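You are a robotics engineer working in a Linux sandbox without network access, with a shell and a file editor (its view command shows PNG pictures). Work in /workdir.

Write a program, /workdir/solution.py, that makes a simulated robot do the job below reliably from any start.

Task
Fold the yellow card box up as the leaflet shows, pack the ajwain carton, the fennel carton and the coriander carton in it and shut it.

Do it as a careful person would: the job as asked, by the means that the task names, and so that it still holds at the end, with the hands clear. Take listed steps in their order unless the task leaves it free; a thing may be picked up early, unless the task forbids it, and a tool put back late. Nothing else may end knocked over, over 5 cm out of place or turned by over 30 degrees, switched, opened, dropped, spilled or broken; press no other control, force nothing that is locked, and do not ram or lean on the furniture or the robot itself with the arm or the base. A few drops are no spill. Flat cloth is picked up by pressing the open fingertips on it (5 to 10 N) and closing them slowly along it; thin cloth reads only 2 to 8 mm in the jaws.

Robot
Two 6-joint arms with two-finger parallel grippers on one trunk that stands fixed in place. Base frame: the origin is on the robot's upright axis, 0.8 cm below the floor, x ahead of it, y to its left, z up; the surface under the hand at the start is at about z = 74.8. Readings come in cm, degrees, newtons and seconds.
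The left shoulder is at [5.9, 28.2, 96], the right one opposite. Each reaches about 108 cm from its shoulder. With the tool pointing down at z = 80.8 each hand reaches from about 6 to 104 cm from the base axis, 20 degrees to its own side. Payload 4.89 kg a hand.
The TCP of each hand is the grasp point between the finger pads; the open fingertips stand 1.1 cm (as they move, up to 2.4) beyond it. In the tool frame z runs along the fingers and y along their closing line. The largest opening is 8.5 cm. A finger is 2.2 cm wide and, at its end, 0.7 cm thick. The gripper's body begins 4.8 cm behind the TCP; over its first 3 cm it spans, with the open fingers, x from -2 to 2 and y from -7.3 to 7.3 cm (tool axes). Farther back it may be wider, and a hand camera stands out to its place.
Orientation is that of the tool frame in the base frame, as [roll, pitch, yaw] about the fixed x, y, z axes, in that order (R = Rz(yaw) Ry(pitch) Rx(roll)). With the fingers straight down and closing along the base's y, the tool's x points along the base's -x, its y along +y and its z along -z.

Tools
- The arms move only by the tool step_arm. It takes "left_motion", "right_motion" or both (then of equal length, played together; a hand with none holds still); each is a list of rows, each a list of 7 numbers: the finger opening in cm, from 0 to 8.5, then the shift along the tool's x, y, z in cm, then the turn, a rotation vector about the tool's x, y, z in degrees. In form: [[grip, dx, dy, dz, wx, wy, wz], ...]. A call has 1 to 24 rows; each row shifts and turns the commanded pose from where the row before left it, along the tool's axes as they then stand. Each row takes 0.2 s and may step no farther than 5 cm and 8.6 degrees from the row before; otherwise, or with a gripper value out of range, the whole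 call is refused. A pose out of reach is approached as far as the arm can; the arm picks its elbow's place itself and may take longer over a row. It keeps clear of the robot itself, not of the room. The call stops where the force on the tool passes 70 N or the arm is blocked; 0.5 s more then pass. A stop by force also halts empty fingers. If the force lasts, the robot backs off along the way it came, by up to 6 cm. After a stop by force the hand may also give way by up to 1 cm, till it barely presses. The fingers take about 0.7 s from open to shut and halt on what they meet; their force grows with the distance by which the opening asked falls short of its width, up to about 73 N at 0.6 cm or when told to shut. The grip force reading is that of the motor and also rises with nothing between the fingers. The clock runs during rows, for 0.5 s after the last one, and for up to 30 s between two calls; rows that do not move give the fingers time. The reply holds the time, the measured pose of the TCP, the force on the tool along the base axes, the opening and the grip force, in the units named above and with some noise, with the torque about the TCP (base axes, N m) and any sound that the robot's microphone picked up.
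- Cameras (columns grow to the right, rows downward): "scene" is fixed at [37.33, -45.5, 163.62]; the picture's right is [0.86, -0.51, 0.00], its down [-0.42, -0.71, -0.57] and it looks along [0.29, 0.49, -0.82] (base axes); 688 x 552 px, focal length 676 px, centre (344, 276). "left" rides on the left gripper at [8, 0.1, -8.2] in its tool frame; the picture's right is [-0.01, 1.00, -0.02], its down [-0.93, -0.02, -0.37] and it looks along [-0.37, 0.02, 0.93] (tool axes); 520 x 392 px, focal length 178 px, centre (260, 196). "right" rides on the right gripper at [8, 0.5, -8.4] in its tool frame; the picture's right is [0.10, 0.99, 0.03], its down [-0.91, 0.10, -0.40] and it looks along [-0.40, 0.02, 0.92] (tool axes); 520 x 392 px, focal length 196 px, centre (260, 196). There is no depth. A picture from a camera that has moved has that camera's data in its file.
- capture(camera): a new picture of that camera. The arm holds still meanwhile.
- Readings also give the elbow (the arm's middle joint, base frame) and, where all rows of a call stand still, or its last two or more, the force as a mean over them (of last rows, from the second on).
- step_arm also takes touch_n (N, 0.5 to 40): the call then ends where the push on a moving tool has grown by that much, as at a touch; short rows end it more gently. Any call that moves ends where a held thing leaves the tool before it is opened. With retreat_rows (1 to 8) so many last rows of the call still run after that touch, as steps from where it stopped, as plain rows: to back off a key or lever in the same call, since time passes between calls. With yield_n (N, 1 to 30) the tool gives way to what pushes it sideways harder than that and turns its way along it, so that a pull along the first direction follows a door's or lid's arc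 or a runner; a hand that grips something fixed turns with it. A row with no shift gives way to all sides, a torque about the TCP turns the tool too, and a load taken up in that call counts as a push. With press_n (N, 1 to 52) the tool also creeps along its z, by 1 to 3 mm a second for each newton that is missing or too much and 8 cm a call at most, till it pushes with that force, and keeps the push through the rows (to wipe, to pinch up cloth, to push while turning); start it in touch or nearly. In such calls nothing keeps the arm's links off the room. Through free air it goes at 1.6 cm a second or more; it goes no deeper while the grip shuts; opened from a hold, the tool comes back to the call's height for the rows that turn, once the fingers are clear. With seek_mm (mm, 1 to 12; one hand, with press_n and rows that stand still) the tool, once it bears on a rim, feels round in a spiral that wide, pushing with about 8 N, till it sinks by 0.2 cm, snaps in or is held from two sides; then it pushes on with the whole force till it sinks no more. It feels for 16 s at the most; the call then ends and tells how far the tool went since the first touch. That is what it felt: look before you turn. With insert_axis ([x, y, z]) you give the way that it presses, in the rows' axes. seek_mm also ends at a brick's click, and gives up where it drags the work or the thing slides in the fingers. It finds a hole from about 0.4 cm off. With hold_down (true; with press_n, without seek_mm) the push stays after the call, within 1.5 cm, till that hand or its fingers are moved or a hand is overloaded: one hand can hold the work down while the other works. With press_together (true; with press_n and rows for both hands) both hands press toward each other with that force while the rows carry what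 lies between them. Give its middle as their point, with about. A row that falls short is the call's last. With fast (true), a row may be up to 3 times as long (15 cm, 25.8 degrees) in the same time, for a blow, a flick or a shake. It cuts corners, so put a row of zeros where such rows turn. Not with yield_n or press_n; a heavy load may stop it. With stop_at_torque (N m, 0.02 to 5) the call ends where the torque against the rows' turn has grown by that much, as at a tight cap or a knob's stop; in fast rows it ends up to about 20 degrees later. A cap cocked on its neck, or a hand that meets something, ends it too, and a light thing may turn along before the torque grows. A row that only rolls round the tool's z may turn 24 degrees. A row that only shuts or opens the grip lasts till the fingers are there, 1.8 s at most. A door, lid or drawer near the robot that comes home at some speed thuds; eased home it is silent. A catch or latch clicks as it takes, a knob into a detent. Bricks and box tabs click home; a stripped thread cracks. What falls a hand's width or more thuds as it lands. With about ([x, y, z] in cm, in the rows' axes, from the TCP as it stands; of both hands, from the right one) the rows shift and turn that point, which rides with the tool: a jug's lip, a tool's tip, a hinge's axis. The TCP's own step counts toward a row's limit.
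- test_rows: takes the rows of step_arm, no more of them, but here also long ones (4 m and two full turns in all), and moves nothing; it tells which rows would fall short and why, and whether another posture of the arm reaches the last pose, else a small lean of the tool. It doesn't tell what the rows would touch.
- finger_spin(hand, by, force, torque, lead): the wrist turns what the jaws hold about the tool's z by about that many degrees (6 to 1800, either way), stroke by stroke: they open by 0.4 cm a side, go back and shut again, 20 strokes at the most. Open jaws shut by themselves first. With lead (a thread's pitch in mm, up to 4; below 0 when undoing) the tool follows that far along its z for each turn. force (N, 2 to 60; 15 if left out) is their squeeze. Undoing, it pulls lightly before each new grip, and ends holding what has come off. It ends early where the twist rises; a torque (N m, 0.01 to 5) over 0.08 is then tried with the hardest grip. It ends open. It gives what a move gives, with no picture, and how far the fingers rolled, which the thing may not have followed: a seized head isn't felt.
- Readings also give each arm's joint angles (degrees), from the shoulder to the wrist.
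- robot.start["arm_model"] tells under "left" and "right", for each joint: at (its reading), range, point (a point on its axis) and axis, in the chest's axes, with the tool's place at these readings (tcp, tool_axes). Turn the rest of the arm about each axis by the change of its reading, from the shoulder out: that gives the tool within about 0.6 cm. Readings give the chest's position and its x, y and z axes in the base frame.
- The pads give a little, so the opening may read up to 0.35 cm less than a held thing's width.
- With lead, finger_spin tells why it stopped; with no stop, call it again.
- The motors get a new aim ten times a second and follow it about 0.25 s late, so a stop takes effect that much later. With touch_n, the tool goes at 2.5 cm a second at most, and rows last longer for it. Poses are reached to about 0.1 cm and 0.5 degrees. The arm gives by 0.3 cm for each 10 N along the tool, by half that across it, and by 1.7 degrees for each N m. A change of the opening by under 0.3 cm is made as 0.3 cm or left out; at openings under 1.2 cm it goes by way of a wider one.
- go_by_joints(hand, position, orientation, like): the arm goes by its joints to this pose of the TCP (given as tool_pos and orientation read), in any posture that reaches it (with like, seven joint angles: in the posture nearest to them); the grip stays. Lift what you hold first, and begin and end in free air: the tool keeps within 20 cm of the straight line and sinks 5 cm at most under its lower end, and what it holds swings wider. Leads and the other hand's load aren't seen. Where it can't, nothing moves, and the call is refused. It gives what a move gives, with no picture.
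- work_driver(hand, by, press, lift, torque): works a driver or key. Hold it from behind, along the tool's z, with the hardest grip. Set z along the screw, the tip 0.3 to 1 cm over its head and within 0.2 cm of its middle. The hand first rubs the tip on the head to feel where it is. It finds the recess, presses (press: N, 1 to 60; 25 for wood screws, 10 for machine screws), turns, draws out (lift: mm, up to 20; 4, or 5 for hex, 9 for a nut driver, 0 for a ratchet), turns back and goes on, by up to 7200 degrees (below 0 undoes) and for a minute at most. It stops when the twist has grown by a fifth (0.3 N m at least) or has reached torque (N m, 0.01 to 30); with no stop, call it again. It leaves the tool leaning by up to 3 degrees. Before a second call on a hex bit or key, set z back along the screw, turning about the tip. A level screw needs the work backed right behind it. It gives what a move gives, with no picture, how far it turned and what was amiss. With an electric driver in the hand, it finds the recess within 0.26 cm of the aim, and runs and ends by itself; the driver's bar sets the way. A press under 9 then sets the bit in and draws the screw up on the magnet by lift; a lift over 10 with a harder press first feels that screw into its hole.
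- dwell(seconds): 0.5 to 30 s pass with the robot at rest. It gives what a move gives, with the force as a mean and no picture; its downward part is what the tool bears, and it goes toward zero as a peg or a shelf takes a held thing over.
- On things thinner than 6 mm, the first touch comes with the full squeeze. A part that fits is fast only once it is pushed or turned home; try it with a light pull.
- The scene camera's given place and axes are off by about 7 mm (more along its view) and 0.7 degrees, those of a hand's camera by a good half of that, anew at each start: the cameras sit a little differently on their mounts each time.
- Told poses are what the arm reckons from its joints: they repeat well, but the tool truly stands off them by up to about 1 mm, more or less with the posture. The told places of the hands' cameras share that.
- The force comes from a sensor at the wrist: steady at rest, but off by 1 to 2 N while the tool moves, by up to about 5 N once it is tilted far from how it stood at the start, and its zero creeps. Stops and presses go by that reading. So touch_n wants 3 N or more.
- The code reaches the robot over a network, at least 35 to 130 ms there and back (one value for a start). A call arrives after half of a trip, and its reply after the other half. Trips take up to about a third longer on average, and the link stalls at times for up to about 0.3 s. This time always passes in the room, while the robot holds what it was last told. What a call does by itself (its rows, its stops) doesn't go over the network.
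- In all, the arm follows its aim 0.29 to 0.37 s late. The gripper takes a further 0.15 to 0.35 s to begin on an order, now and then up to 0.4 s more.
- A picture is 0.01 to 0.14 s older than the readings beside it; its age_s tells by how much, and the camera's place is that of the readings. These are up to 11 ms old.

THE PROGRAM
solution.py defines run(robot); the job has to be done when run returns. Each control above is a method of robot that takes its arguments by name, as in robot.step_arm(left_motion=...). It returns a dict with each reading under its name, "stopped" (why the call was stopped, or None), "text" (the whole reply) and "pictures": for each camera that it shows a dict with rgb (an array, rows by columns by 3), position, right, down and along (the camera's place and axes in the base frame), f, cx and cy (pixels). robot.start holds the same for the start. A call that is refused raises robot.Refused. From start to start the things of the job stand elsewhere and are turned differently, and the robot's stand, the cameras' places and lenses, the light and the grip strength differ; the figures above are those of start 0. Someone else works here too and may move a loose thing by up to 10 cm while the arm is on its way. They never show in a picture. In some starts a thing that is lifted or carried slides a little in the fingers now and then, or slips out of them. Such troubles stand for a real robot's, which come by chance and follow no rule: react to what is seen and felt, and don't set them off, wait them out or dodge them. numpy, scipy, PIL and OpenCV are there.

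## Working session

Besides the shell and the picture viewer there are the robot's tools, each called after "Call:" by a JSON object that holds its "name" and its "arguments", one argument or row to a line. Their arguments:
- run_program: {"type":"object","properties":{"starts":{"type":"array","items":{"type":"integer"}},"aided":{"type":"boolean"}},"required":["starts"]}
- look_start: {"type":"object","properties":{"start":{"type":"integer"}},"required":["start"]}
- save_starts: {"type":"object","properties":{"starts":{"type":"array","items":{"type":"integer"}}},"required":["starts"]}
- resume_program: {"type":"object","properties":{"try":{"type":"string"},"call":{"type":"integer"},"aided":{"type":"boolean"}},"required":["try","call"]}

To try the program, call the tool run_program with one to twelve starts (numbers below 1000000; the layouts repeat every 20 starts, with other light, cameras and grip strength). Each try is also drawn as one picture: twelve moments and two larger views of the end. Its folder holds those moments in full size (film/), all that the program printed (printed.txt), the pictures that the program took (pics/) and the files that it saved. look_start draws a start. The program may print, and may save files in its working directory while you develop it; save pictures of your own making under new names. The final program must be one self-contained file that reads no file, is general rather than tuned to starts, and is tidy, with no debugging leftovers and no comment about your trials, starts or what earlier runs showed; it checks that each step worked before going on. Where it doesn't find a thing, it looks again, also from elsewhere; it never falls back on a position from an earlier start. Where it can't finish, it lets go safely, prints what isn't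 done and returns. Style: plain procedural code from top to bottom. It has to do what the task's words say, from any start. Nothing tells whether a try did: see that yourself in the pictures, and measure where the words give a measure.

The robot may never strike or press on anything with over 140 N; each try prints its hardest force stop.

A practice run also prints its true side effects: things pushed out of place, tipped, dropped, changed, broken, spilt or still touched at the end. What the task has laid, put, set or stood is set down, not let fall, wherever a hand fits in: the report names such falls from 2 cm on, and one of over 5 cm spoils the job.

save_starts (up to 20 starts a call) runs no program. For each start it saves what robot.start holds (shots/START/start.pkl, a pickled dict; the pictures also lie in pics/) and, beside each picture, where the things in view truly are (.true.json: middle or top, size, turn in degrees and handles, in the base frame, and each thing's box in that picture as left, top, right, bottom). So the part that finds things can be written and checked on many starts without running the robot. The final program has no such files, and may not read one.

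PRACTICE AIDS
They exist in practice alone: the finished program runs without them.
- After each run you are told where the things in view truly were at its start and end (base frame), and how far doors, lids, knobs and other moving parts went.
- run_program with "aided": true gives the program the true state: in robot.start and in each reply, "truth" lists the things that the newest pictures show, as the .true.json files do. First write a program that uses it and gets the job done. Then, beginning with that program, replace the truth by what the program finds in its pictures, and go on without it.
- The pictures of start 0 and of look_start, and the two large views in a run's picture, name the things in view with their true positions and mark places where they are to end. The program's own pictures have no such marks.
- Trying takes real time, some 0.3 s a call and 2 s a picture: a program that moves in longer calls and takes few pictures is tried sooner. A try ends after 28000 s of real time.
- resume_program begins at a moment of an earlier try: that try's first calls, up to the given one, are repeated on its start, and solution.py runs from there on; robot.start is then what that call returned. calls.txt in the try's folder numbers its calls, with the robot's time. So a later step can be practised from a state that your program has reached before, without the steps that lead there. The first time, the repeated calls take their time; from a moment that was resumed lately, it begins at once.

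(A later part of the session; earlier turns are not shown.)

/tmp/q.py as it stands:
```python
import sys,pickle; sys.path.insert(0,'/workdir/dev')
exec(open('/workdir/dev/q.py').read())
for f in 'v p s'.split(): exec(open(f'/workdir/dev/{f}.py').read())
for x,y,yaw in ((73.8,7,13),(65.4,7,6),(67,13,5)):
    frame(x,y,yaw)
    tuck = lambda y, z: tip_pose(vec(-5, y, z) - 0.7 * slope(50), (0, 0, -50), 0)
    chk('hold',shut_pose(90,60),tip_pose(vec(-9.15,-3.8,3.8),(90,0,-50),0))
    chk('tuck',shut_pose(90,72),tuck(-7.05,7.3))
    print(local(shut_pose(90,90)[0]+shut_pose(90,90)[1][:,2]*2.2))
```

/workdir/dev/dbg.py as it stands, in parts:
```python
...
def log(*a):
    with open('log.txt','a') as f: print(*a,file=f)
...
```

```bash
cd /workdir; cat > sm <<'E'
#!/bin/bash
# sm RUN : one-line summary per start
for d in $(ls -d /workdir/runs/$(printf %03d $1)_* | sort -V); do echo "${d##*_}: $(grep -E 'FAIL|CHEAT|SHORT|AGAIN|== done|STOP' $d/log.txt | cut -c1-190 | tr '\n' ';')"; done
E
chmod +x sm; ./sm 54
```

```text
start1: STOP stopped in row 1 (right hand): the held thing left the tool; the comma;STOP stopped in row 2 (right hand): the held thing left the tool; the comma;STOP stopped in row 2 (left hand): the held thing left the tool; the comman;STOP stopped in row 2 (right hand): the held thing left the tool; the comma;STOP stopped in row 2 (left hand): the held thing left the tool; the comman;== done t=490.4;
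start4: SHORT out of reach, approached as far as the arm can: row 14 (row 14: the arm would meet the other arm; short by 1.8 cm and 1.0 degrees);FAIL RuntimeError('a move was cut short: out of reach, approached as far as the arm can: row 14 (row 14: the arm would meet the other arm; short by 1.8 cm and 1.0 degrees)') ['place_blank:84;
start5: STOP stopped in row 1 (right hand): the held thing left the tool; the comma;STOP stopped in row 2 (right hand): the held thing left the tool; the comma;STOP stopped in row 2 (left hand): the held thing left the tool; the comman;== done t=564.0;
start7: STOP stopped in row 1 (right hand): the held thing left the tool; the comma;STOP stopped in row 2 (right hand): the held thing left the tool; the comma;STOP stopped in row 2 (left hand): the held thing left the tool; the comman;STOP stopped in row 2 (left hand): the held thing left the tool; the comman;STOP stopped in row 1 (right hand): the held thing left the tool; the comma;STOP stopped in row 5 (right hand): the held thing left the tool; the comma;FAIL RuntimeError('the tabs of the inner wall do not click home') ['fold_front:1120'];
start8: SHORT out of reach, approached as far as the arm can: row 6 (row 6: the arm would meet the other arm; short by 0.8 cm and 1.0 degrees);FAIL RuntimeError('a move was cut short: out of reach, approached as far as the arm can: row 6 (row 6: the arm would meet the other arm; short by 0.8 cm and 1.0 degrees)') ['place_blank:847';
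start9: STOP stopped in row 1 (right hand): the held thing left the tool; the comma;  CHEAT far side 26.2;STOP stopped in row 2 (right hand): the held thing left the tool; the comma;STOP stopped in row 2 (left hand): the held thing left the tool; the comman;STOP stopped in row 4 (right hand): the held thing left the tool; the comma;FAIL RuntimeError('the tabs of the inner wall do not click home') ['fold_front:1120'];
start10: STOP stopped in row 1 (right hand): the held thing left the tool; the comma;STOP stopped in row 2 (right hand): the held thing left the tool; the comma;STOP stopped in row 9 (left hand): the held thing left the tool; the comman;STOP stopped in row 2 (left hand): the held thing left the tool; the comman;STOP stopped in row 2 (right hand): the held thing left the tool; the comma;STOP stopped in row 2 (right hand): the held thing left the tool; the comma;== done t=641.3;
start11: SHORT out of reach, approached as far as the arm can: row 13 (row 13: the arm would meet the other arm; short by 1.5 cm and 1.0 degrees);FAIL RuntimeError('a move was cut short: out of reach, approached as far as the arm can: row 13 (row 13: the arm would meet the other arm; short by 1.5 cm and 1.0 degrees)') ['place_blank:84;
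start12: STOP stopped in row 1 (right hand): the held thing left the tool; the comma;STOP stopped in row 2 (left hand): the held thing left the tool; the comman;STOP stopped in row 1 (right hand): the held thing left the tool; the comma;STOP stopped in row 2 (right hand): the held thing left the tool; the comma;== done t=487.1;
start13: STOP stopped in row 5 (right hand): the held thing left the tool; the comma;STOP stopped in row 1 (right hand): the held thing left the tool; the comma;STOP stopped in row 2 (left hand): the held thing left the tool; the comman;STOP stopped in row 1 (right hand): the held thing left the tool; the comma;STOP stopped in row 2 (right hand): the held thing left the tool; the comma;FAIL RuntimeError('the tabs of the inner wall do not click home') ['fold_front:1120'];
start14:   CHEAT near side 22.3;STOP stopped in row 1 (right hand): the held thing left the tool; the comma;STOP stopped in row 2 (left hand): the held thing left the tool; the comman;STOP stopped in row 1 (right hand): the held thing left the tool; the comma;== done t=681.6;
start15: STOP stopped in row 1 (right hand): the held thing left the tool; the comma;STOP stopped in row 2 (right hand): the held thing left the tool; the comma;STOP stopped in row 2 (left hand): the held thing left the tool; the comman;STOP stopped in row 1 (right hand): the held thing left the tool; the comma;SHORT out of reach, approached as far as the arm can: row 20 (row 20: the arm would meet the robot's body; short by 1.0 cm and 5.0 degrees);FAIL RuntimeError("a move was cut short: out of reach, approached as far as the arm can: row 20 (row 20: the arm would meet the robot's body; short by 1.0 cm and 5.0 degrees)") ['fold_lid:12;
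```

```bash
cd /workdir && sed -i "s/| cut -c1-190/| grep -v 'held thing left' | grep -v ^SHORT | sed 's\/approached as far as the arm can\/\/' | cut -c1-260/" sm; for s in 7 9 13 12; do echo "--- $s"; sed -n '/== 5/,/== 6/p' runs/054_start$s/log.txt | grep -v "held thing" | cut -c1-170; done
```

```text
--- 7
== 5 fold the front t=180.2
184 table r 0.01 -19.41 0.04 g7.5 F-1,-1,2 nfe=69 | 0.1 0.0 0.1
186 edge r 0.02 -18.70 0.06 g7.7 F0,-7,1  | 0.1 0.1 0.1
190 lifted r -0.02 -14.48 7.41 g7.5 F-1,-0,-1  | 0.1 0.1 0.1
191 off r -0.03 -16.13 8.22 g7.5 F-0,-1,-0  | 0.1 0.1 -0.1
195 tipped r -0.12 -2.12 7.51 g5.5 F-0,-1,-0  | 0.1 0.1 -0.1
  scan front wall 47:141 3:198
203 look22 box a0.82 at 63.9,8.7,6 err -0.0 -0.1 -0.0 0.1 fw3/1 wt-4/0 fs75/75 ns76/76
209 look23 box a0.74 at 63.9,8.7,6 err -0.0 -0.1 -0.0 -0.2
216 look24 box a0.79 at 63.9,8.8,6 err -0.0 -0.0 -0.0 0.1
221 table r -0.07 -19.45 0.06 g7.5 F-1,-1,1  | 0.0 0.0 -0.1
223 edge r 0.09 -18.71 0.07 g7.8 F2,-11,0  | 0.0 0.0 -0.1
226 lifted r 0.08 -14.75 7.52 g7.7 F0,-6,3 fw=36 wt=18 iw=14 | 0.0 0.0 -0.1
228 off r 0.06 -16.12 8.16 g7.5 F-1,-0,-1 fw=13 wt=3 iw=0 | 0.1 0.0 0.0
232 tipped r 0.08 -2.09 7.75 g5.6 F-2,-2,6 fw=99 wt=34 iw=15 fs=68 ffe=118 ns=68 nfe=118 | 0.1 0.0 0.0
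  scan front wall 48:171 57:171
240 look25 box a0.74 at 63.9,8.7,6 err -0.0 -0.1 -0.0 -0.3 fw48/49 wt15/14 fs67/67 ns67/67
248 side held l 8.98 2.41 2.27 g0.4 F-2,0,10 fw=42 wt=14 iw=2 fs=88 ffe=84 nfe=69 | -0.3 -0.0 0.1
250 (80, 25, 5, -10.8) r -3.86 -9.64 8.12 g8.5 F-1,-5,-1 fw=76 fs=91 ffe=89 nfe=103 | -0.2 0.9 -4.8
252 (82, 26, 5, -9.25) r -4.09 -9.34 8.26 g7.5 F-11,-9,2 fw=79 nfe=127 | 0.1 0.9 -4.6
254 (87, 87, 8, -9.25) r -4.48 -6.57 5.49 g6.5 F-23,-17,6 fw=77 wt=73 iw=6 ns=74 nfe=133 | 0.5 2.6 -11.5
258 swung r -2.64 -5.24 5.54 g5.7 F-3,-3,6 fw=90 wt=69 ns=69 nfe=126 | 0.0 1.6 -7.0
269 pinched r -2.52 -5.40 2.40 g4.0 F0,1,10 fw=76 wt=93 ns=86 nfe=120 | -0.1 1.1 -4.8
282 shut r -2.65 -6.79 2.92 g3.1 F-1,-1,11 fw=71 nfe=105 | -0.1 1.1 -4.8
291 pressed r -0.08 -8.38 4.33 g1.4 F-10,-11,15 fw=28 wt=118 iw=3 ffe=86 ns=79 nfe=98 | 0.0 0.6 -2.4
294 pressed r -3.22 -8.36 5.03 g0.9 F12,-10,21 fw=16 wt=107 iw=6 fs=80 ffe=69 ns=76 nfe=82 | -1.6 1.7 -10.1
298 pressed r 3.02 -7.80 5.27 g0.0 F-8,1,28 fw=48 iw=8 fs=91 ffe=89 ns=86 nfe=104 | 0.4 -0.2 2.7
  clicks 0
FAIL RuntimeError('the tabs of the inner wall do not click home') ['fold_front:1120']
301 end l 9.21 4.42 9.68 g4.0 F1,1,-0 wt=60 iw=1 fs=77 ffe=75 ns=77 nfe=82 | 0.3 -0.1 1.8
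301 end r 3.03 -7.97 8.95 g0.0 F-1,-0,-0  | 0.3 -0.1 1.8
--- 9
== 5 fold the front t=240.1
245 table r 0.05 -19.59 -0.00 g7.5 F-0,1,1 ns=77 nfe=70 | -0.1 0.0 -0.0
246 edge r 0.04 -18.66 0.03 g7.7 F-1,-11,0  | -0.1 0.0 -0.0
250 lifted r 0.04 -14.55 7.57 g7.7 F-1,-5,3 fw=33 wt=24 iw=14 | -0.1 0.1 -0.2
251 off r -0.04 -15.89 8.18 g7.5 F-1,-0,0 fw=9 wt=6 iw=-1 | -0.1 0.1 -0.2
256 tipped r 0.04 -1.98 7.73 g5.6 F-1,-2,5 fw=96 wt=39 iw=14 fs=72 ffe=113 ns=72 nfe=113 | -0.1 0.1 -0.2
  scan front wall 48:177 58:170
265 look27 box a0.72 at 69.6,5.6,10 err 0.0 0.0 0.0 0.0 fw48/47 wt16/16 fs72/72 ns72/72
273 side held l 9.21 2.58 2.30 g0.3 F-2,2,10 fw=44 wt=16 iw=1 fs=90 ffe=86 nfe=70 | -0.0 0.2 -0.1
275 (80, 25, 5, -10.8) r -3.92 -9.33 8.07 g8.5 F1,-3,0 fw=84 wt=19 ffe=89 nfe=87 | 0.0 0.2 -0.3
276 (82, 26, 5, -9.25) r -3.94 -9.01 8.03 g7.2 F-2,-4,2 wt=21 ns=89 nfe=89 | 0.0 0.2 -0.3
278 (87, 87, 8, -9.25) r -4.16 -5.95 5.53 g6.0 F-1,1,5 fw=90 wt=73 iw=12 | 0.1 0.3 -1.1
282 swung r -2.72 -5.09 5.33 g5.6 F-2,-1,3 wt=78 iw=8 | 0.1 0.3 -1.1
294 pinched r -2.64 -5.82 1.91 g2.8 F0,1,7 wt=98 iw=49 | 0.1 0.3 -0.9
304 shut r -2.67 -7.07 2.00 g1.9 F2,4,0 wt=89 iw=74 | -0.0 -0.1 0.1
308 pressed r -0.00 -7.90 5.00 g0.6 F-7,-3,22 fw=43 wt=71 iw=52 ffe=87 nfe=87 | -0.0 -0.0 0.0
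312 pressed r -3.96 -7.99 4.00 g0.0 F-0,-0,1 fw=19 wt=57 iw=42 ffe=80 ns=77 nfe=70 | -0.2 0.3 -1.4
316 pressed r 3.06 -8.02 4.05 g0.0 F0,-0,0  | -0.2 0.3 -1.4
  clicks 0
FAIL RuntimeError('the tabs of the inner wall do not click home') ['fold_front:1120']
319 end l 9.09 4.62 9.91 g4.0 F-0,0,-0 fw=34 fs=77 ffe=70 | -0.2 0.3 -1.4
319 end r 3.04 -7.96 9.07 g0.0 F-1,-0,-0  | -0.2 0.3 -1.4
--- 13
== 5 fold the front t=247.9
252 table r -0.04 -19.44 0.05 g7.5 F-1,0,2 ns=78 nfe=70 | 0.1 0.0 0.0
254 edge r 0.04 -18.64 0.05 g7.6 F1,-11,2  | 0.1 0.0 0.0
258 lifted r 0.01 -14.59 7.52 g7.6 F1,-6,3 fw=34 wt=22 iw=14 | 0.0 0.1 -0.2
259 off r -0.02 -16.06 8.28 g7.5 F-0,0,-0 fw=11 wt=6 iw=0 | 0.0 0.1 -0.2
263 tipped r -0.01 -2.05 7.84 g5.6 F0,-2,6 fw=97 wt=37 iw=14 fs=71 ffe=113 ns=71 nfe=113 | 0.0 0.1 -0.2
  scan front wall 48:176 58:168
271 look29 box a0.74 at 63.1,22.0,-10 err -0.1 -0.1 0.0 0.1 fw48/48 wt17/16 fs71/71 ns71/71
281 side held l 9.26 2.51 2.28 g0.3 F-2,0,13 fw=43 wt=16 iw=1 fs=90 ffe=87 nfe=70 | 0.1 0.1 -0.1
282 (80, 25, 5, -10.8) r -3.87 -9.47 8.18 g8.5 F-0,-2,0 fw=82 wt=18 ffe=89 nfe=86 | 0.1 0.2 -0.4
284 (82, 26, 5, -9.25) r -3.89 -9.09 8.19 g7.2 F-3,-3,-1 ns=88 nfe=89 | 0.2 0.2 -0.6
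286 (87, 87, 8, -9.25) r -4.20 -6.21 5.63 g6.0 F-2,0,5 fw=90 wt=71 iw=11 | 0.2 0.2 -0.1
290 swung r -2.66 -5.22 5.38 g5.6 F0,-1,3 wt=79 iw=8 | 0.0 0.1 0.1
301 pinched r -2.66 -6.04 2.11 g2.8 F-1,0,7 wt=98 iw=50 ns=90 | 0.1 0.1 -0.1
312 shut r -2.65 -7.43 2.28 g1.4 F-1,2,2 wt=76 iw=94 | 0.1 -0.0 0.4
316 pressed r 0.03 -7.95 5.25 g0.0 F-6,-6,28 wt=70 iw=108 | 0.1 0.1 0.0
320 pressed r -4.00 -7.97 5.24 g0.0 F-4,-6,28  | 0.1 0.1 0.1
323 pressed r 3.07 -7.99 5.22 g0.0 F-6,-5,26  | 0.1 0.1 0.1
  clicks 0
FAIL RuntimeError('the tabs of the inner wall do not click home') ['fold_front:1120']
326 end l 9.23 4.50 10.04 g4.0 F1,0,0  | 0.1 0.1 0.1
326 end r 3.01 -8.01 8.98 g0.0 F1,-0,-0  | 0.1 0.1 0.1
--- 12
== 5 fold the front t=164.0
168 table r -0.08 -19.45 0.07 g7.5 F-0,1,2 nfe=69 | 0.1 0.1 -0.0
170 edge r 0.05 -18.65 0.04 g7.6 F2,-9,2  | 0.1 0.1 -0.0
174 lifted r 0.06 -14.65 7.59 g7.6 F-1,-5,4 fw=36 wt=18 iw=14 | 0.1 0.1 -0.3
175 off r 0.06 -16.08 8.24 g7.5 F-1,1,1 fw=13 wt=3 iw=0 | 0.1 0.1 -0.3
179 tipped r 0.06 -2.11 7.78 g5.5 F-2,-1,6 fw=96 wt=39 iw=14 fs=72 ffe=112 ns=72 nfe=112 | 0.1 0.1 -0.3
  scan front wall 47:198 55:193
188 look20 box a0.71 at 69.7,8.7,-6 err 0.0 -0.0 0.0 0.1 fw47/47 wt17/16 fs72/72 ns72/72
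196 side held l 9.18 2.61 2.32 g0.3 F1,0,8 fw=45 wt=16 iw=1 fs=90 ffe=87 nfe=70 | 0.1 0.2 -0.2
197 (80, 25, 5, -10.8) r -3.83 -9.56 8.12 g8.5 F1,-2,1 fw=81 wt=19 ffe=89 nfe=86 | 0.0 0.2 -0.4
199 (82, 26, 5, -9.25) r -3.88 -9.20 8.11 g7.3 F-3,-4,2 ns=89 nfe=89 | 0.0 0.2 -0.4
201 (87, 87, 8, -9.25) r -4.18 -6.29 5.55 g6.1 F-2,-4,4 fw=90 wt=74 iw=10 | 0.2 0.3 -0.6
205 swung r -2.66 -5.29 5.39 g5.6 F-0,2,4 wt=79 | 0.1 0.1 -0.1
215 pinched r -2.61 -5.99 1.94 g2.9 F1,1,7 wt=98 iw=49 | 0.1 0.0 0.2
TEXT ['heard: click, click']
226 shut r -2.70 -7.79 1.92 g1.0 F-0,1,2 wt=80 iw=100 | 0.1 0.1 -0.1
  clicks 2
== 6 fold the back wall t=230.3
```

```bash
cd /workdir && for d in runs/051_start{0,1,2,3,6} runs/054_start{1,5,10,14,15}; do echo "--- $d"; sed -n '/== 5/,/== 6/p' $d/log.txt | grep -E "edge|pinched|shut|click,|pressed|\(80|side held" | cut -c1-130; done; cat dev/e13.py; grep -E "pinch|shut|close|iw=" runs/018_start0/log.txt | cut -c1-160 | tail -20
```

```text
--- runs/051_start0
170 edge r -0.05 -18.68 0.04 g7.6 F-0,-6,2  | 0.1 0.0 -0.1
202 side held l 9.23 2.50 2.22 g0.3 F-0,1,15 fw=44 wt=15 iw=1 fs=90 ffe=87 nfe=69 | 0.1 0.1 0.1
204 (80, 25, 5, -10.8) r -3.88 -9.62 8.12 g8.5 F-2,1,3 fw=82 wt=18 ffe=89 nfe=86 | 0.0 0.1 -0.1
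221 pinched r -2.65 -6.04 1.91 g2.8 F1,3,4 wt=98 iw=52 | 0.1 0.1 -0.2
231 shut r -2.72 -7.90 2.06 g0.9 F1,0,5 wt=71 iw=109 | 0.0 0.0 0.5
TEXT ['heard: click, click']
234 pressed r 0.04 -7.91 5.03 g0.0 F-5,-2,24 wt=90 iw=90 | 0.1 0.0 0.4
--- runs/051_start1
171 edge r 0.05 -18.72 0.07 g7.6 F1,-6,1  | -0.0 -0.0 -0.3
202 side held l 9.19 2.47 2.26 g0.3 F-0,1,9 fw=45 wt=17 iw=1 fs=90 ffe=87 nfe=70 | -0.0 0.0 -0.3
203 (80, 25, 5, -10.8) r -3.83 -9.55 8.08 g8.5 F1,-2,0 fw=82 wt=19 ffe=89 nfe=87 | -0.0 0.1 -0.6
221 pinched r -2.68 -6.05 1.90 g2.8 F2,2,6 wt=98 iw=50 | -0.0 -0.0 -0.3
230 shut r -2.69 -7.93 1.96 g0.9 F1,1,1 wt=70 iw=110 ns=88 | -0.0 -0.1 -0.1
TEXT ['heard: click, click']
234 pressed r 0.09 -7.96 5.08 g0.0 F-5,-1,24 wt=90 iw=89 | 0.0 -0.0 0.0
--- runs/051_start2
218 edge r 0.04 -18.77 0.16 g7.6 F0,-6,0  | 0.0 -0.0 -0.1
246 side held l 9.18 2.51 2.34 g0.3 F-2,2,10 fw=45 wt=17 iw=1 fs=90 ffe=87 nfe=70 | 0.1 -0.0 -0.3
248 (80, 25, 5, -10.8) r -3.93 -9.62 8.10 g8.5 F-1,0,-0 fw=82 wt=19 ffe=89 nfe=87 | 0.1 0.1 -0.5
265 pinched r -2.62 -6.16 1.87 g2.7 F-1,3,4 wt=98 iw=52 ns=90 | 0.2 -0.0 -0.1
TEXT ['heard: click, click']
276 shut r -2.71 -7.90 1.78 g1.0 F-1,1,-0 wt=81 iw=100 | 0.2 -0.0 -0.1
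--- runs/051_start3
251 edge r 0.04 -18.72 0.04 g7.6 F-1,-6,1  | 0.1 -0.0 0.0
270 edge r -0.03 -18.74 0.03 g7.6 F-0,-6,2  | 0.2 -0.0 0.2
297 side held l 9.21 2.39 2.20 g0.3 F-4,-0,13 fw=45 wt=16 iw=1 fs=90 ffe=87 nfe=70 | 0.0 -0.1 -0.2
299 (80, 25, 5, -10.8) r -3.96 -9.52 8.15 g8.4 F-1,-3,0 fw=83 wt=19 ffe=89 nfe=87 | 0.1 0.0 -0.5
316 pinched r -2.71 -6.09 1.96 g2.8 F0,2,5 wt=98 iw=48 ns=90 | 0.1 -0.1 -0.0
327 shut r -2.69 -7.91 2.09 g0.9 F0,2,2 wt=71 iw=109 | 0.2 -0.0 0.1
TEXT ['heard: click, click']
330 pressed r 0.05 -7.89 5.01 g0.0 F-4,-0,21 wt=90 iw=89 | 0.2 -0.0 0.1
--- runs/051_start6
213 edge r 0.01 -18.66 0.18 g7.6 F1,-6,1  | 0.0 0.0 -0.1
241 side held l 9.21 2.48 2.34 g0.3 F0,-1,8 fw=45 wt=17 iw=1 fs=90 ffe=87 nfe=70 | 0.1 0.0 -0.0
244 (80, 25, 5, -10.8) r -3.79 -9.55 8.04 g8.4 F1,0,0 fw=82 wt=20 ffe=89 nfe=86 | 0.1 0.1 -0.6
262 pinched r -2.61 -6.07 1.78 g2.8 F1,2,4 wt=98 iw=52 | 0.1 0.0 -0.1
TEXT ['heard: click, click']
273 shut r -2.71 -7.84 1.82 g1.0 F-1,-0,-0 wt=81 iw=100 | 0.1 -0.0 -0.1
--- runs/054_start1
169 edge r 0.04 -18.66 0.05 g7.6 F0,-9,1  | 0.0 0.0 -0.1
193 side held l 9.25 2.47 2.19 g0.3 F-2,-1,11 fw=45 wt=16 iw=1 fs=90 ffe=87 ns=72 nfe=70 | 0.1 -0.1 -0.1
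196 (80, 25, 5, -10.8) r -3.78 -9.49 8.02 g8.5 F1,-2,0 fw=83 wt=19 ffe=89 nfe=87 | 0.1 0.0 -0.4
213 pinched r -2.70 -6.07 1.86 g2.8 F0,-1,5 wt=98 iw=50 ns=90 | 0.1 -0.0 -0.0
222 shut r -2.69 -7.92 1.91 g0.9 F-1,-0,1 wt=71 iw=109 | 0.1 -0.0 -0.0
TEXT ['heard: click, click']
226 pressed r -0.00 -7.93 5.02 g0.0 F-6,-2,23 wt=92 iw=87 | 0.1 -0.1 0.1
--- runs/054_start5
243 edge r -0.02 -18.69 0.04 g7.6 F-1,-10,2  | 0.1 0.0 -0.1
268 side held l 9.12 2.60 2.22 g0.3 F-0,-0,10 fw=45 wt=16 iw=1 fs=90 ffe=87 nfe=70 | -0.0 0.1 -0.4
269 (80, 25, 5, -10.8) r -3.87 -9.54 8.11 g8.5 F-0,-2,-2 fw=82 wt=18 ffe=89 nfe=87 | -0.0 0.1 -0.4
287 pinched r -2.61 -6.08 1.88 g2.7 F2,1,4 wt=98 iw=50 | 0.0 0.0 -0.3
297 shut r -2.71 -7.92 1.98 g1.0 F-1,-0,1 wt=70 iw=110 | -0.0 -0.1 -0.1
TEXT ['heard: click, click']
300 pressed r 0.03 -7.95 5.05 g0.0 F-5,-1,22 wt=90 iw=90 | 0.0 -0.0 -0.3
--- runs/054_start10
301 edge r 0.02 -18.63 -0.01 g7.6 F-1,-9,0  | -0.0 0.1 0.1
327 side held l 9.21 2.59 2.29 g0.3 F-4,-1,11 fw=45 wt=15 iw=1 fs=90 ffe=87 nfe=70 | 0.0 0.2 -0.2
328 (80, 25, 5, -10.8) r -3.87 -9.49 8.09 g8.5 F1,-1,-3 fw=82 wt=18 ffe=89 nfe=86 | -0.0 0.2 -0.3
348 pinched r -2.67 -6.09 2.00 g2.6 F-1,1,8 wt=98 iw=52 ns=90 | 0.1 0.2 -0.1
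358 shut r -2.66 -7.94 2.05 g0.9 F-1,2,2 wt=71 iw=109 | 0.0 -0.1 0.2
TEXT ['heard: click, click']
362 pressed r -0.02 -7.97 5.02 g0.0 F-5,-2,21 wt=88 iw=92 | 0.1 0.0 0.2
--- runs/054_start14
273 edge r 0.04 -18.69 0.14 g7.6 F-0,-12,1  | 0.1 0.0 -0.2
308 edge r 0.08 -18.55 0.14 g7.6 F1,-14,2  | 0.1 0.1 -0.1
345 edge r 0.04 -18.54 0.11 g7.6 F1,-14,2  | 0.1 0.2 -0.2
370 side held l 9.22 2.47 2.30 g0.3 F-3,0,12 fw=44 wt=16 iw=1 fs=90 ffe=87 nfe=70 | 0.1 -0.1 -0.2
372 (80, 25, 5, -10.8) r -3.82 -9.52 8.04 g8.5 F-0,-3,-1 fw=83 wt=19 ffe=89 nfe=87 | 0.1 -0.0 -0.1
391 pinched r -2.67 -6.13 1.79 g2.7 F0,-1,4 wt=98 iw=53 ns=90 | 0.2 0.0 -0.1
401 shut r -2.73 -7.87 1.86 g0.9 F-1,0,2 wt=74 iw=106 | 0.2 0.0 -0.3
TEXT ['heard: click, click']
405 pressed r -0.02 -7.86 5.09 g0.0 F-5,-3,24 wt=92 iw=87 | 0.2 0.0 -0.2
--- runs/054_start15
196 edge r 0.09 -18.70 0.03 g7.6 F-1,-10,0  | -0.0 0.0 0.3
222 side held l 9.26 2.42 2.23 g0.3 F-1,1,12 fw=45 wt=16 iw=1 fs=90 ffe=87 nfe=69 | 0.1 0.0 -0.2
223 (80, 25, 5, -10.8) r -3.82 -9.52 8.10 g8.5 F0,-3,-1 fw=82 wt=18 ffe=89 nfe=87 | 0.1 0.1 -0.5
240 pinched r -2.63 -6.07 1.81 g2.8 F-0,2,4 wt=98 iw=51 | 0.1 0.0 -0.2
TEXT ['heard: click, click']
252 shut r -2.72 -7.86 1.82 g1.0 F-1,2,1 wt=81 iw=99 | 0.1 0.0 0.2
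def sounds():
    s=[l for l in S['reply']['text'].split('\n') if not l.startswith(('left','right','chest','time'))]
    if s: log(s)
def corners(outer, inner, down):
    outer, inner = vec(*outer), vec(*inner)
    grip = float(np.linalg.norm(inner - outer))
    y = (inner - outer) / grip
    x = np.cross(y, down); x /= np.linalg.norm(x)
    axes = S["axes"] @ np.column_stack([x, y, np.cross(x, y)])
    return world((outer + inner) / 2) - axes @ vec(1.1, 0, tip_length(grip)), axes, min(grip,8.5)
def run(robot):
    begin(robot); setbox()
    hand='right'
    dr=lambda a:vec(-cosd(a),sind(a))
    def chain(fw,wt,iw,d): return vec(-8.65,.15)+4.8*dr(fw)+.7*dr(fw+wt)+d*dr(fw+wt+iw)
    face=lambda fw,wt,iw,d=3.0: vec(-3.8,*(chain(fw,wt,iw,d)+.15*dr(fw+wt+iw-90)))
    def both(c,x,t,dy=1.2,z=4.0): return corners((x,c[1]+dy,z),c,vec(0,sind(t),-cosd(t)))
    for part in (((50,20,0,-10.8),(65,22,2,-10.8),(80,25,5,-10.8)),((81,25,5,-10),(82,26,5,-9.25)),((88,30,9,-9.25),(89,37,13,-9.25),(88,50,13,-9.25),(87,62,13,-9.25),(87,74,10,-9.25),(87,87,8,-9.25))):
        move({hand:[both(face(fw,wt,iw),x,np.interp(fw+wt+iw,[65,110,182],[35,20,-5]),z=min(4.0,face(fw,wt,iw)[2]-1.5)) for fw,wt,iw,x in part]}); rep(f'{part[-1]}',hand,1)
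    c=face(87,87,8); log(c)
    def swing(psi,el,tilt,R): return corners(c+R*vec(-cosd(psi)*cosd(el),-sind(psi)*cosd(el),sind(el)),c,vec(-sind(psi)*sind(tilt),cosd(psi)*sind(tilt),-cosd(tilt)))
    move({hand:[swing(p,-15,np.interp(p,[-12,90],[-5,-3]),np.interp(p,[-12,20,45,90],[5.8,7.7,7.7,5.6])) for p in np.linspace(-5,45,7)]}); rep('half',hand,1)
    move({hand:[swing(p,np.interp(p,[45,90],[-15,-25]),np.interp(p,[-12,90],[-5,-3]),np.interp(p,[-12,20,45,90],[5.8,7.7,7.7,5.6])) for p in np.linspace(51,90,7)]}); rep('spun',hand,1)
    def pinch(fw,wt,iw,d,lean):
        u=face(fw,wt,iw,d); dy=u[1]+8.85
        return corners(u-vec(0,dy,dy*np.tan(np.radians(lean))),u,-UP)
    for iw,d,lean in ((8,3,25),(16,3,25),(28,3.1,22),(38,3.3,17),(46,3.5,11),(52,3.7,5),(57,3.8,0)):
        move({hand:[pinch(90,96,iw,d,lean)]}); rep(f"{iw} {S['reply']['right_finger_force']}",hand,1)
    z=tip_now(hand)[2]
    for g in (2.35,2.0,1.65,1.3,.95,.6):
        move({hand:[corners((-3.8,-8.85+max(0,1-g)/2,z),(-3.8,-8.85+max(0,1-g)/2+g,z),-UP)]}); rep(f"{g} {S['reply']['right_finger_force']}",hand,1); sounds()
    shot('left','right')
    move({hand:[shifted(hand,(0,0,0),4),shifted(hand,(0,0,7),4)]}); rep('off')
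    shot('left','right','scene')
196.4 (80, 25, 5, -10.8) r [-3.68 -9.5   8.07] g8.4 [-1.   0.8  2.2] fw=83 iw=2 lbe=69 lfe=87 ls=72 rbe=70 rfe=89 rs=90 wt=20 | [0.  0.  0.1] -12
197.5 (82, 26, 5, -9.25) r [-3.72 -9.1   8.  ] g7.1 [-3.3 -0.1  2.5] fw=84 iw=3 lbe=69 lfe=89 ls=90 rbe=70 rfe=89 rs=90 wt=21 | [0.1 0.  0.1] -12
199.4 (87, 87, 8, -9.25) r [-4.02 -6.21  5.39] g5.8 [-2.5 -1.9  4.6] fw=90 iw=11 lbe=69 lfe=90 ls=90 rbe=70 rfe=90 rs=90 wt=75 | [0.3 0.4 0.1] -13
202.7 half r [-2.93 -5.91  5.38] g7.8 [-0.9  1.   4.4] fw=90 iw=9 lbe=69 lfe=90 ls=89 rbe=70 rfe=90 rs=90 wt=78 | [0.2 0.2 0.1] -12
204.8 spun r [-2.65 -5.18  5.31] g5.7 [-0.2  3.1  3.5] fw=90 iw=8 lbe=69 lfe=90 ls=89 rbe=70 rfe=90 rs=90 wt=81 | [0.2 0.2 0.1] -12
206.3 8 0.1 r [-2.62 -5.02  4.41] g4.3 [0.1 1.4 3.9] fw=90 iw=9 lbe=69 lfe=91 ls=90 rbe=70 rfe=90 rs=90 wt=93 | [0.2 0.2 0.1] -12
207.2 16 0.8 r [-2.63 -5.08  4.1 ] g4.3 [0.4 1.3 5.5] fw=90 iw=10 lbe=69 lfe=91 ls=90 rbe=70 rfe=90 rs=90 wt=97 | [0.2 0.2 0.1] -12
208.8 28 1.4 r [-2.63 -5.22  3.71] g3.9 [0.9 1.5 7.4] fw=91 iw=16 lbe=69 lfe=90 ls=90 rbe=70 rfe=90 rs=90 wt=98 | [0.2 0.1 0.1] -12
210.3 38 1.6 r [-2.57 -5.42  3.08] g3.5 [0.2 2.2 7.8] fw=90 iw=29 lbe=69 lfe=90 ls=90 rbe=70 rfe=90 rs=90 wt=98 | [0.2 0.1 0.1] -12
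211.8 46 0.9 r [-2.59 -5.57  2.55] g3.2 [0.8 2.7 5.9] fw=90 iw=38 lbe=69 lfe=90 ls=90 rbe=70 rfe=90 rs=90 wt=98 | [0.2 0.1 0.1] -12
213.4 52 0.6 r [-2.6  -5.8   2.07] g3.0 [0.5 2.  5. ] fw=90 iw=47 lbe=69 lfe=90 ls=90 rbe=70 rfe=90 rs=90 wt=98 | [0.2 0.1 0.1] -12
214.9 57 1.9 r [-2.61 -6.05  1.8 ] g2.7 [0.8 2.8 2.7] fw=90 iw=52 lbe=69 lfe=90 ls=90 rbe=70 rfe=90 rs=90 wt=98 | [0.2 0.1 0.1] -12
216.5 2.35 3.7 r [-2.61 -6.54  1.81] g2.2 [ 1.6  1.3 -1.1] fw=90 iw=59 lbe=69 lfe=90 ls=90 rbe=70 rfe=90 rs=90 wt=98 | [0.1 0.  0.1] -12
218.0 2.0 11.3 r [-2.65 -6.7   1.83] g2.1 [ 2.1  2.7 -0.8] fw=89 iw=62 lbe=69 lfe=90 ls=90 rbe=70 rfe=90 rs=90 wt=97 | [0.1 0.  0.1] -12
219.5 1.65 29.2 r [-2.61 -6.88  1.88] g2.0 [ 1.4  3.6 -0.8] fw=89 iw=71 lbe=69 lfe=90 ls=89 rbe=70 rfe=90 rs=90 wt=91 | [0.1 0.  0.2] -12
221.3 1.3 38.2 r [-2.64 -7.19  1.88] g1.7 [ 2.1  5.6 -0.4] fw=89 iw=85 lbe=69 lfe=90 ls=89 rbe=70 rfe=90 rs=90 wt=82 | [ 0.1 -0.1  0.1] -12
223.0 0.95 12.4 r [-2.68 -7.84  1.88] g1.0 [-0.5  1.8  2.2] fw=90 iw=108 lbe=69 lfe=90 ls=88 rbe=70 rfe=90 rs=90 wt=72 | [0.1 0.  0.1] -12
224.7 0.6 26.3 r [-2.63 -7.87  1.88] g1.0 [-2.1  0.7  1.8] fw=90 iw=108 lbe=69 lfe=90 ls=88 rbe=70 rfe=90 rs=90 wt=73 | [ 0.1 -0.1  0.1] -12
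226.9 off r [-2.71 -8.36  8.97] g4.0 [-0.2  0.7 -0.9] fw=90 iw=102 lbe=69 lfe=90 ls=89 rbe=70 rfe=90 rs=90 wt=77 | [0.1 0.  0.1] -12
```

```bash
cd /workdir && sed -n '/== 3/,/== 4/p;/== 5/,/side held/p' runs/054_start14/log.txt | grep -v "held thing" | cut -c1-140; echo; grep -B5 -A1 CHEAT runs/054_start9/log.txt| cut -c1-140; grep -h -A1 "scan .* side" runs/054_*/log.txt runs/051_*/log.txt| grep -v "^--" | paste - - | awk '{print $2,$4,$5,$NF}' | grep -v "/7[0-9]" | tr '\n' ';'
```

```text
== 3 fold the sides t=134.4
142 look20 box a0.87 at 66.1,12.1,-12 err 0.0 0.0 0.0 -0.0
146 table l -14.71 0.04 0.05 g7.6 F-0,0,2  | 0.0 -0.0 0.0
148 edge l -13.71 0.00 0.04 g7.6 F-12,2,4  | 0.2 -0.0 -0.1
150 lifted l -11.49 0.04 3.87 g7.7 F-14,1,11 ns=52 | 0.5 0.0 -0.3
  scan near side 27:78 -0:90
153 look21 box a0.82 at 66.4,12.1,-13 err -0.1 0.1 0.0 -0.2 ns-1/22
  CHEAT near side 22.3
162 over l -6.46 5.48 2.69 g4.0 F-2,1,6 ns=135 | 0.2 -0.1 0.2
  scan near side 78:84 77:86
166 look22 box a0.88 at 66.5,12.0,-13 err -0.1 0.1 0.0 -0.2 ns78/77
173 look23 box a0.91 at 66.5,12.0,-13 err -0.0 0.1 0.0 0.0
178 table l 14.68 -0.06 0.05 g7.5 F-0,0,2 ns=77 | 0.0 -0.0 -0.0
179 edge l 13.91 0.05 0.22 g7.6 F18,0,1 fs=2 | 0.0 -0.0 -0.0
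182 lifted l 11.58 0.04 4.15 g7.6 F10,2,8 fs=59 | 0.0 0.0 0.2
  scan far side 24:84 22:86
186 look24 box a0.91 at 66.5,12.1,-13 err -0.0 0.0 0.0 -0.0 fs24/26
195 over l 6.59 5.41 2.76 g4.0 F2,1,4 fs=135 | 0.0 -0.0 0.0
  scan far side 76:69 76:78
200 look25 box a0.77 at 66.5,12.1,-13 err -0.0 0.1 0.0 -0.1 fs75/76
== 4 fold the ears t=199.5
== 5 fold the front t=267.2
271 table r 0.10 -19.38 0.13 g7.5 F-1,-1,2 nfe=69 | 0.0 -0.0 -0.4
273 edge r 0.04 -18.69 0.14 g7.6 F-0,-12,1  | 0.1 0.0 -0.2
276 lifted r -0.03 -14.44 7.49 g7.5 F1,-1,-1  | 0.1 0.1 -0.4
278 off r -0.08 -16.10 8.28 g7.5 F1,-1,0  | 0.1 0.1 -0.4
282 tipped r -0.02 -2.07 7.48 g5.5 F1,-1,0  | 0.1 0.1 -0.4
  scan front wall 47:151 3:210
289 look32 box a0.79 at 66.8,12.1,-13 err -0.0 -0.0 0.0 0.1 fw2/1 wt-5/-0 fs74/74 ns76/76
295 look33 box a0.78 at 66.8,12.1,-13 err 0.0 -0.1 0.0 0.1
301 look34 box a0.83 at 66.9,12.1,-13 err -0.0 0.0 0.0 0.2
306 table r -0.08 -19.47 0.14 g7.5 F0,-1,2  | 0.0 0.0 -0.2
308 edge r 0.08 -18.55 0.14 g7.6 F1,-14,2  | 0.1 0.1 -0.1
311 lifted r 0.00 -14.23 7.28 g7.5 F1,-1,-0 wt=3 | 0.1 0.3 -0.2
313 off r 0.01 -16.07 8.18 g7.5 F0,-1,0  | 0.1 0.3 -0.2
317 tipped r 0.03 -2.06 7.43 g5.5 F1,-1,1  | 0.2 0.2 -0.2
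  scan front wall 47:151 3:207
324 look35 box a0.79 at 67.1,12.4,-13 err 0.0 -0.0 0.0 0.0 fw3/0 wt-4/3 fs74/74 ns76/76
330 look36 box a0.75 at 67.1,12.3,-13 err 0.0 -0.0 0.0 -0.1
337 look37 box a0.79 at 67.1,12.4,-13 err 0.0 0.0 0.0 0.2
343 table r 0.00 -19.40 0.14 g7.5 F-0,-1,2  | -0.0 -0.0 -0.4
345 edge r 0.04 -18.54 0.11 g7.6 F1,-14,2  | 0.1 0.2 -0.2
348 lifted r 0.08 -14.37 7.22 g7.6 F2,-5,2 fw=28 wt=30 iw=14 | 0.1 0.3 -0.4
349 off r 0.03 -16.13 8.23 g7.5 F0,-1,0 fw=8 wt=10 iw=-0 | 0.1 0.3 -0.4
354 tipped r -0.02 -2.13 7.70 g5.5 F-0,-2,6 fw=96 wt=39 iw=13 fs=72 ffe=112 ns=72 nfe=112 | 0.1 0.3 -0.4
  scan front wall 48:184 59:178
360 look38 box a0.69 at 67.3,12.7,-13 err -0.0 0.0 0.0 0.2 fw48/47 wt15/16 fs71/72 ns73/72
370 side held l 9.22 2.47 2.30 g0.3 F-3,0,12 fw=44 wt=16 iw=1 fs=90 ffe=87 nfe=70 | 0.1 -0.1 -0.2

146 table l 14.55 -0.04 0.00 g7.5 F-0,0,2 ns=77 | 0.0 -0.0 0.3
148 edge l 13.90 -0.01 0.27 g7.8 F16,-4,0 fs=3 | 0.0 -0.0 0.3
150 lifted l 11.61 0.00 4.14 g7.7 F10,-1,7 fs=58 | 0.0 -0.0 0.3
  scan far side 25:80 10:89
154 look19 box a0.89 at 69.4,5.5,10 err -0.0 -0.0 0.0 -0.3 fs9/26
  CHEAT far side 26.2
163 over l 6.53 5.49 2.85 g4.0 F1,-1,6 fs=134 | 0.0 0.0 0.3
near 28:94 30:96 ns29/20;far 23:84 11:91 fs23/25;near 27:100 23:100 ns27/21;far 25:89 30:87 fs25/26;near 27:94 30:102 ns28/21;far 25:94 22:97 fs24/26;near 26:89 28:96 ns26/21;far 24:82 11:87 fs23/26;near 27:78 -0:90 ns-1/22;far 24:84 22:86 fs24/26;near 27:92 30:98 ns28/21;far 24:93 22:96 fs24/25;near 27:90 30:95 ns29/22;far 25:88 29:90 fs25/26;near 27:98 1:93 ns28/24;far 24:92 22:94 fs24/26;near 27:92 23:97 ns30/25;far 25:80 10:89 fs9/26;near 27:104 28:106 ns28/20;far 24:89 4:92 fs24/26;near 30:93 31:88 ns31/20;far 22:85 7:88 fs21/25;near 30:101 29:99 ns31/21;far 24:87 6:91 fs23/26;near 29:80 32:84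 ns30/20;far 22:79 21:82 fs21/25;near 29:92 12:96 ns29/19;far 23:85 10:87 fs22/25;near 28:101 2:100 ns29/24;far 24:92 23:90 fs24/26;
```

```bash
cd /workdir && for s in 4 8 11; do echo "--- $s"; sed -n '/== 1/,$p' runs/054_start$s/log.txt | grep -v "held thing\|grip \|SHORT\|near \|carried" | sed 's/RuntimeError.*\[/[/' | cut -c1-120; done; echo; sed -n '/== 6/,$p' runs/054_start15/log.txt | grep -E "tray|FAIL|end|gripped" | sed 's/RuntimeError.*\[/[/'| cut -c1-150; cat dev/kin.py dev/q.py; grep -n "" solution.py | sed -n '805,830p' | cut -c1-110
```

```text
--- 4
== 1 bring the blank within reach t=18.2
  room -19.5 3.2 (65+20j) -8
22 look6 ajwain a0.88 at 53.5,-6.5,-146 w3.97 err 0.2 0.1 -0 w3.8 tilt0
47 look7 ajwain a0.92 at 65.0,-22.9,-179 w4.01 err 0.3 -0.0 0 w3.8 tilt0
51 look8 box a0.94 at 65.1,18.0,57 err -0.0 -0.0 0.0 0.1
  room -19.6 3.2 (62.5+18j) 8
56 look9 box a0.87 at 65.1,17.9,57 err -0.0 -0.1 0.0 0.1
  planned (55.1+21.3j) 42 7 left
68 look10 box a0.93 at 56.0,22.2,43 err -0.0 -0.1 0.0 -0.2
  room -13.1 3.2 (61.5+19j) 8
TEXT ['right hand out of reach, approached as far as the arm can: row 14 (row 14: the arm would meet the other arm; s']
FAIL ['place_blank:847', 'push_blank:819', 'go:151']
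72 end l 37.86 41.93 30.75 g8.5 F0,-0,0  | 0.1 0.0 0.2
72 end r -18.87 19.34 16.71 g7.0 F0,-0,1  | 0.1 0.0 0.2
--- 8
== 1 bring the blank within reach t=18.2
  room -20.1 3.0 (56.5+23j) 12
23 look6 box a0.81 at 57.7,18.3,58 err 0.0 0.0 -0.0 0.2
  planned (50.5+25.6j) 68 6 left
34 look7 box a0.94 at 50.1,24.3,70 err 0.0 0.1 -0.0 0.0
  room -25.8 3.0 (56+24j) 12
40 look8 box a0.90 at 50.1,24.2,70 err -0.0 0.0 -0.0 -0.1
TEXT ['right hand out of reach, approached as far as the arm can: row 6 (row 6: the arm would meet the other arm; sho']
FAIL ['place_blank:847', 'push_blank:825', 'go:151']
46 end l 48.85 13.24 30.81 g8.5 F-0,-0,-0  | 1.3 -0.6 -6.0
46 end r -10.12 23.72 -1.73 g7.0 F-1,0,-0  | 1.3 -0.6 -6.0
--- 11
== 1 bring the blank within reach t=19.9
  room -79.3 3.1 (60.5+13j) -8
24 look6 box a0.79 at 60.6,13.1,-177 err 0.1 0.1 0.1 -0.1
  planned (42.3+7.2j) -131 5 left
40 look7 box a0.92 at 42.3,6.6,-135 err -0.1 -0.0 0.1 -0.1
  room -58.6 3.0 (55+4j) -12
44 look8 box a0.85 at 42.4,6.7,-135 err 0.0 0.1 0.1 -0.1
  planned (40.3+5j) -130 4 left
54 look9 box a0.93 at 40.5,4.9,-131 err -0.0 0.0 0.1 -0.4
  room -56.3 3.0 (55+4j) -12
59 look10 box a0.85 at 40.4,4.9,-131 err -0.1 -0.0 0.1 -0.1
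  planned (43.3+14.4j) -83 4 right
76 look11 box a0.88 at 41.9,14.5,-83 err -0.0 0.0 0.1 -0.2
  room -32.7 3.0 (56+11j) -12
82 look12 box a0.87 at 41.8,14.6,-83 err -0.1 0.1 0.1 0.1
  planned (43.6+9.8j) -75 4 right
95 look13 box a0.86 at 43.9,9.7,-74 err -0.0 -0.0 0.1 -0.1
  room -28.2 3.0 (55.5+7j) -12
100 look14 box a0.86 at 44.0,9.6,-75 err 0.1 -0.1 0.1 -0.3
  planned (42.7+14.9j) -36 3 left
113 look15 box a0.92 at 39.7,15.0,-42 err -0.0 -0.0 0.1 -0.3
  room -12.1 3.0 (56+11j) -12
TEXT ['right hand out of reach, approached as far as the arm can: row 13 (row 13: the arm would meet the other arm; s']
FAIL ['place_blank:847', 'push_blank:819', 'go:151']
118 end l -17.00 41.42 30.95 g8.5 F0,0,1  | -0.0 0.0 0.3
118 end r -12.58 -11.53 16.43 g7.0 F1,0,-0  | -0.0 0.0 0.3

  tray room 3.3 3.0 (63.5+15j) 12
FAIL ['fold_lid:1221', 'insist:973', 'twist_panel:1208', 'go:151']
312 end l -14.03 25.45 13.89 g6.0 F-1,1,1 bw=38 fbe=86 | 0.0 -0.2 -0.2
312 end r 0.15 -0.13 0.69 g3.1 F-4,-0,31  | 0.0 -0.2 -0.2
import numpy as np,pickle
from scipy.spatial.transform import Rotation as Rot
D0=pickle.load(open('/workdir/shots/0/start.pkl','rb'))
AM=D0['arm_model']; CH=np.array([0,0,96.])
def fk(h,q):
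    m=AM[h]; R=np.eye(3); t=np.zeros(3); P=[];A=[]
    for i in range(7):
        p=np.array(m['point'][i]); a=np.array(m['axis'][i])
        P.append(R@p+t+CH); A.append(R@a)
        Ri=Rot.from_rotvec(a*np.radians(q[i]-m['at'][i])).as_matrix()
        t=t+R@(p-Ri@p); R=R@Ri
    return R@m['tcp']+t+CH, R@np.array(m['tool_axes']).T,np.array(P),np.array(A)
def ik(h,p,R,q=None,n=60):
    q=np.array(AM[h]['at'] if q is None else q,float); rg=np.array(AM[h]['range'])
    for _ in range(n):
        x,Rx,P,A=fk(h,q)
        e=np.r_[p-x,20*Rot.from_matrix(R@Rx.T).as_rotvec()]
        if np.linalg.norm(e)<0.02: break
        J=np.vstack([np.cross(A,x-P).T,20*A.T])
        dq=np.degrees(J.T@np.linalg.solve(J@J.T+0.5*np.eye(6),e))
        q=np.clip(q+dq/max(1,abs(dq).max()/15),rg[:,0],rg[:,1])
    return q,np.linalg.norm(e)
def ext(g): return np.interp(g,[0,2,4,6,8.5],[2.37,2.39,2.21,1.88,1.07])
def hand_spheres(g):
    e=ext(g); s=[]
    for k in(1,-1):
        s+=[[0,k*(g/2+.3),e-.8,.9],[0,k*(g/2+.6),e-2.7,1.2],[0,k*(g/2+1.8),e-4.8,1.6],[0,k*(g/4+3.8),e/2-6,1.4],[0,k*5.8,-7-g/5,1.4],[0,k*(1+g/4),-5,2]]
    s+=[[0,0,-9.5,4.2],[0,0,-13,4],[0,0,-17,4],[0,0,-21,4.2],[0,0,-26,4.6],[8.3,0,-9.3,2.8],[-5,0,-9,1.8]]
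    return np.array(s)
def spheres(h,q,g):
    x,R,P,A=fk(h,q); s=hand_spheres(g); s[:,:3]=s[:,:3]@R.T+x
    out=[s]
    w3=x-24.2*R[:,2]; lat=(P[5]-P[4]); lat/=np.linalg.norm(lat); f=(w3-P[5])/10
    for a,b,r in ((w3,P[5]-2*f,4.5),(P[5],P[4]-2*lat,4.5),(P[4],P[3],4.5),(P[3],P[3]+13*lat,6.5),(P[3]+13*lat,P[1],6)):
        n=int(np.linalg.norm(b-a)/3)+2
        out.append(np.c_[np.linspace(a,b,n),np.full(n,r)])
    return np.vstack(out)
def gap(a,b):
    d=np.linalg.norm(a[:,None,:3]-b[None,:,:3],axis=2)-a[:,None,3]-b[None,:,3]
    i=np.unravel_index(d.argmin(),d.shape); return d.min(),i
if __name__=='__main__':
    D=np.diag([-1.,1,-1])
    for lean in (0,15,30,45):
        R=Rot.from_euler('x',lean,degrees=True).as_matrix()@Rot.from_euler('z',90,degrees=True).as_matrix()@D
        row=[]
        for x in (50,60,70,80,90):
            q=None
            for y in range(-10,80,2):
                q,e=ik('right',np.array([x,y,77.]),R,q)
                if e>0.1 or q[3]<15: break
            row.append((x,y-2))
        print(lean,row)
import sys; sys.path.insert(0,'/workdir/dev')
exec(open('/workdir/dev/m.py').read())
import kin
np.set_printoptions(suppress=True,linewidth=200,precision=1)
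def frame(x=68,y=11,yaw=-12,z=74.8): S['origin']=vec(x,y,z); S['axes']=rot(UP*yaw)
def sol(h,pose):
    q=None
    a=aim_of(pose[1])
    for k in np.linspace(.2,1,5): q,e=kin.ik(h,pose[0],aim(*(a*k)),q)
    return q,e
def chk(tag,l=None,r=None):
    out=[tag]; sp={}
    for h,p in (('left',l),('right',r)):
        if p is None: continue
        q,e=sol(h,p); s=kin.spheres(h,q,p[2]); sp[h]=s
        out+=[h[0],np.delete(q,2).round(),f"e{e:.1f} low{(s[12:,2]-s[12:,3]).min()-S['origin'][2]:.1f} xmax{(s[:,0]+s[:,3]).max():.0f}"]
    if len(sp)==2: out.append(f"gap {kin.gap(sp['left'],sp['right'])[0]:.1f}")
    print(*out)
frame()
805:            spots = start + start_turn * shift[arc, :step + 1] + turns * (spot[arc] - 1.1 * inward[arc])
806:            hand = max(np.array(list(HANDS))[hands], key=lambda h: HANDS[h] * (spots.imag.mean() - 5))
807:            S["depth"] = depth + 1  # DEV
808:            S["planned"] = start + start_turn * shift[arc, step], turns[-1]  # DEV
809:            return str(hand), spots, turns * inward[arc]
810:    return None
811:
812:
813:def push_blank(hand, spots, inward):
814:    spins = np.degrees(np.unwrap(np.angle(inward)))
815:    spins -= 180 * np.round(spins.mean() / 180)
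816:    at = lambda spot, spin, z: (vec(spot.real, spot.imag, S["box"]["z"] + z + tip_length(7)), aim(spin), 7
817:    first, last = spots[0] - 0.7 * inward[0], spots[-1] - 0.4 * inward[-1]
818:    home = 0.06 * (complex(*S["shoulder"][hand][:2]) - spots)
819:    go({hand: [at(first + home[0], spins[0], 16), at(first, spins[0], 6)], **make_room(hand, spots)})
820:    before = S["box"]
821:    if not locate_box(pictures(*HANDS)) or abs(place(S["box"]) - place(before)) + abs(S["box"]["yaw"] - be
822:        go({hand: [at(first, spins[0], 1)]})
823:        go({hand: [at(first, spins[0], -1)]}, 0.25, touch_n=3)
824:        press = {"press_n": 4} if on_table(first) > 0 else {}
825:        go({hand: [at(spot, spin, tip_now(hand)[2]) for spot, spin in zip(spots, spins)]}, 1.5, **press)
826:        resync(hand)
827:        go({hand: [at(last, spins[-1], 0.3), at(last, spins[-1], 6), at(last + home[-1], spins[-1], 16)]})
828:        log("  planned", np.round(S["planned"][0], 1), round(np.angle(S["planned"][1], deg=True)), S["dept
829:
830:
```

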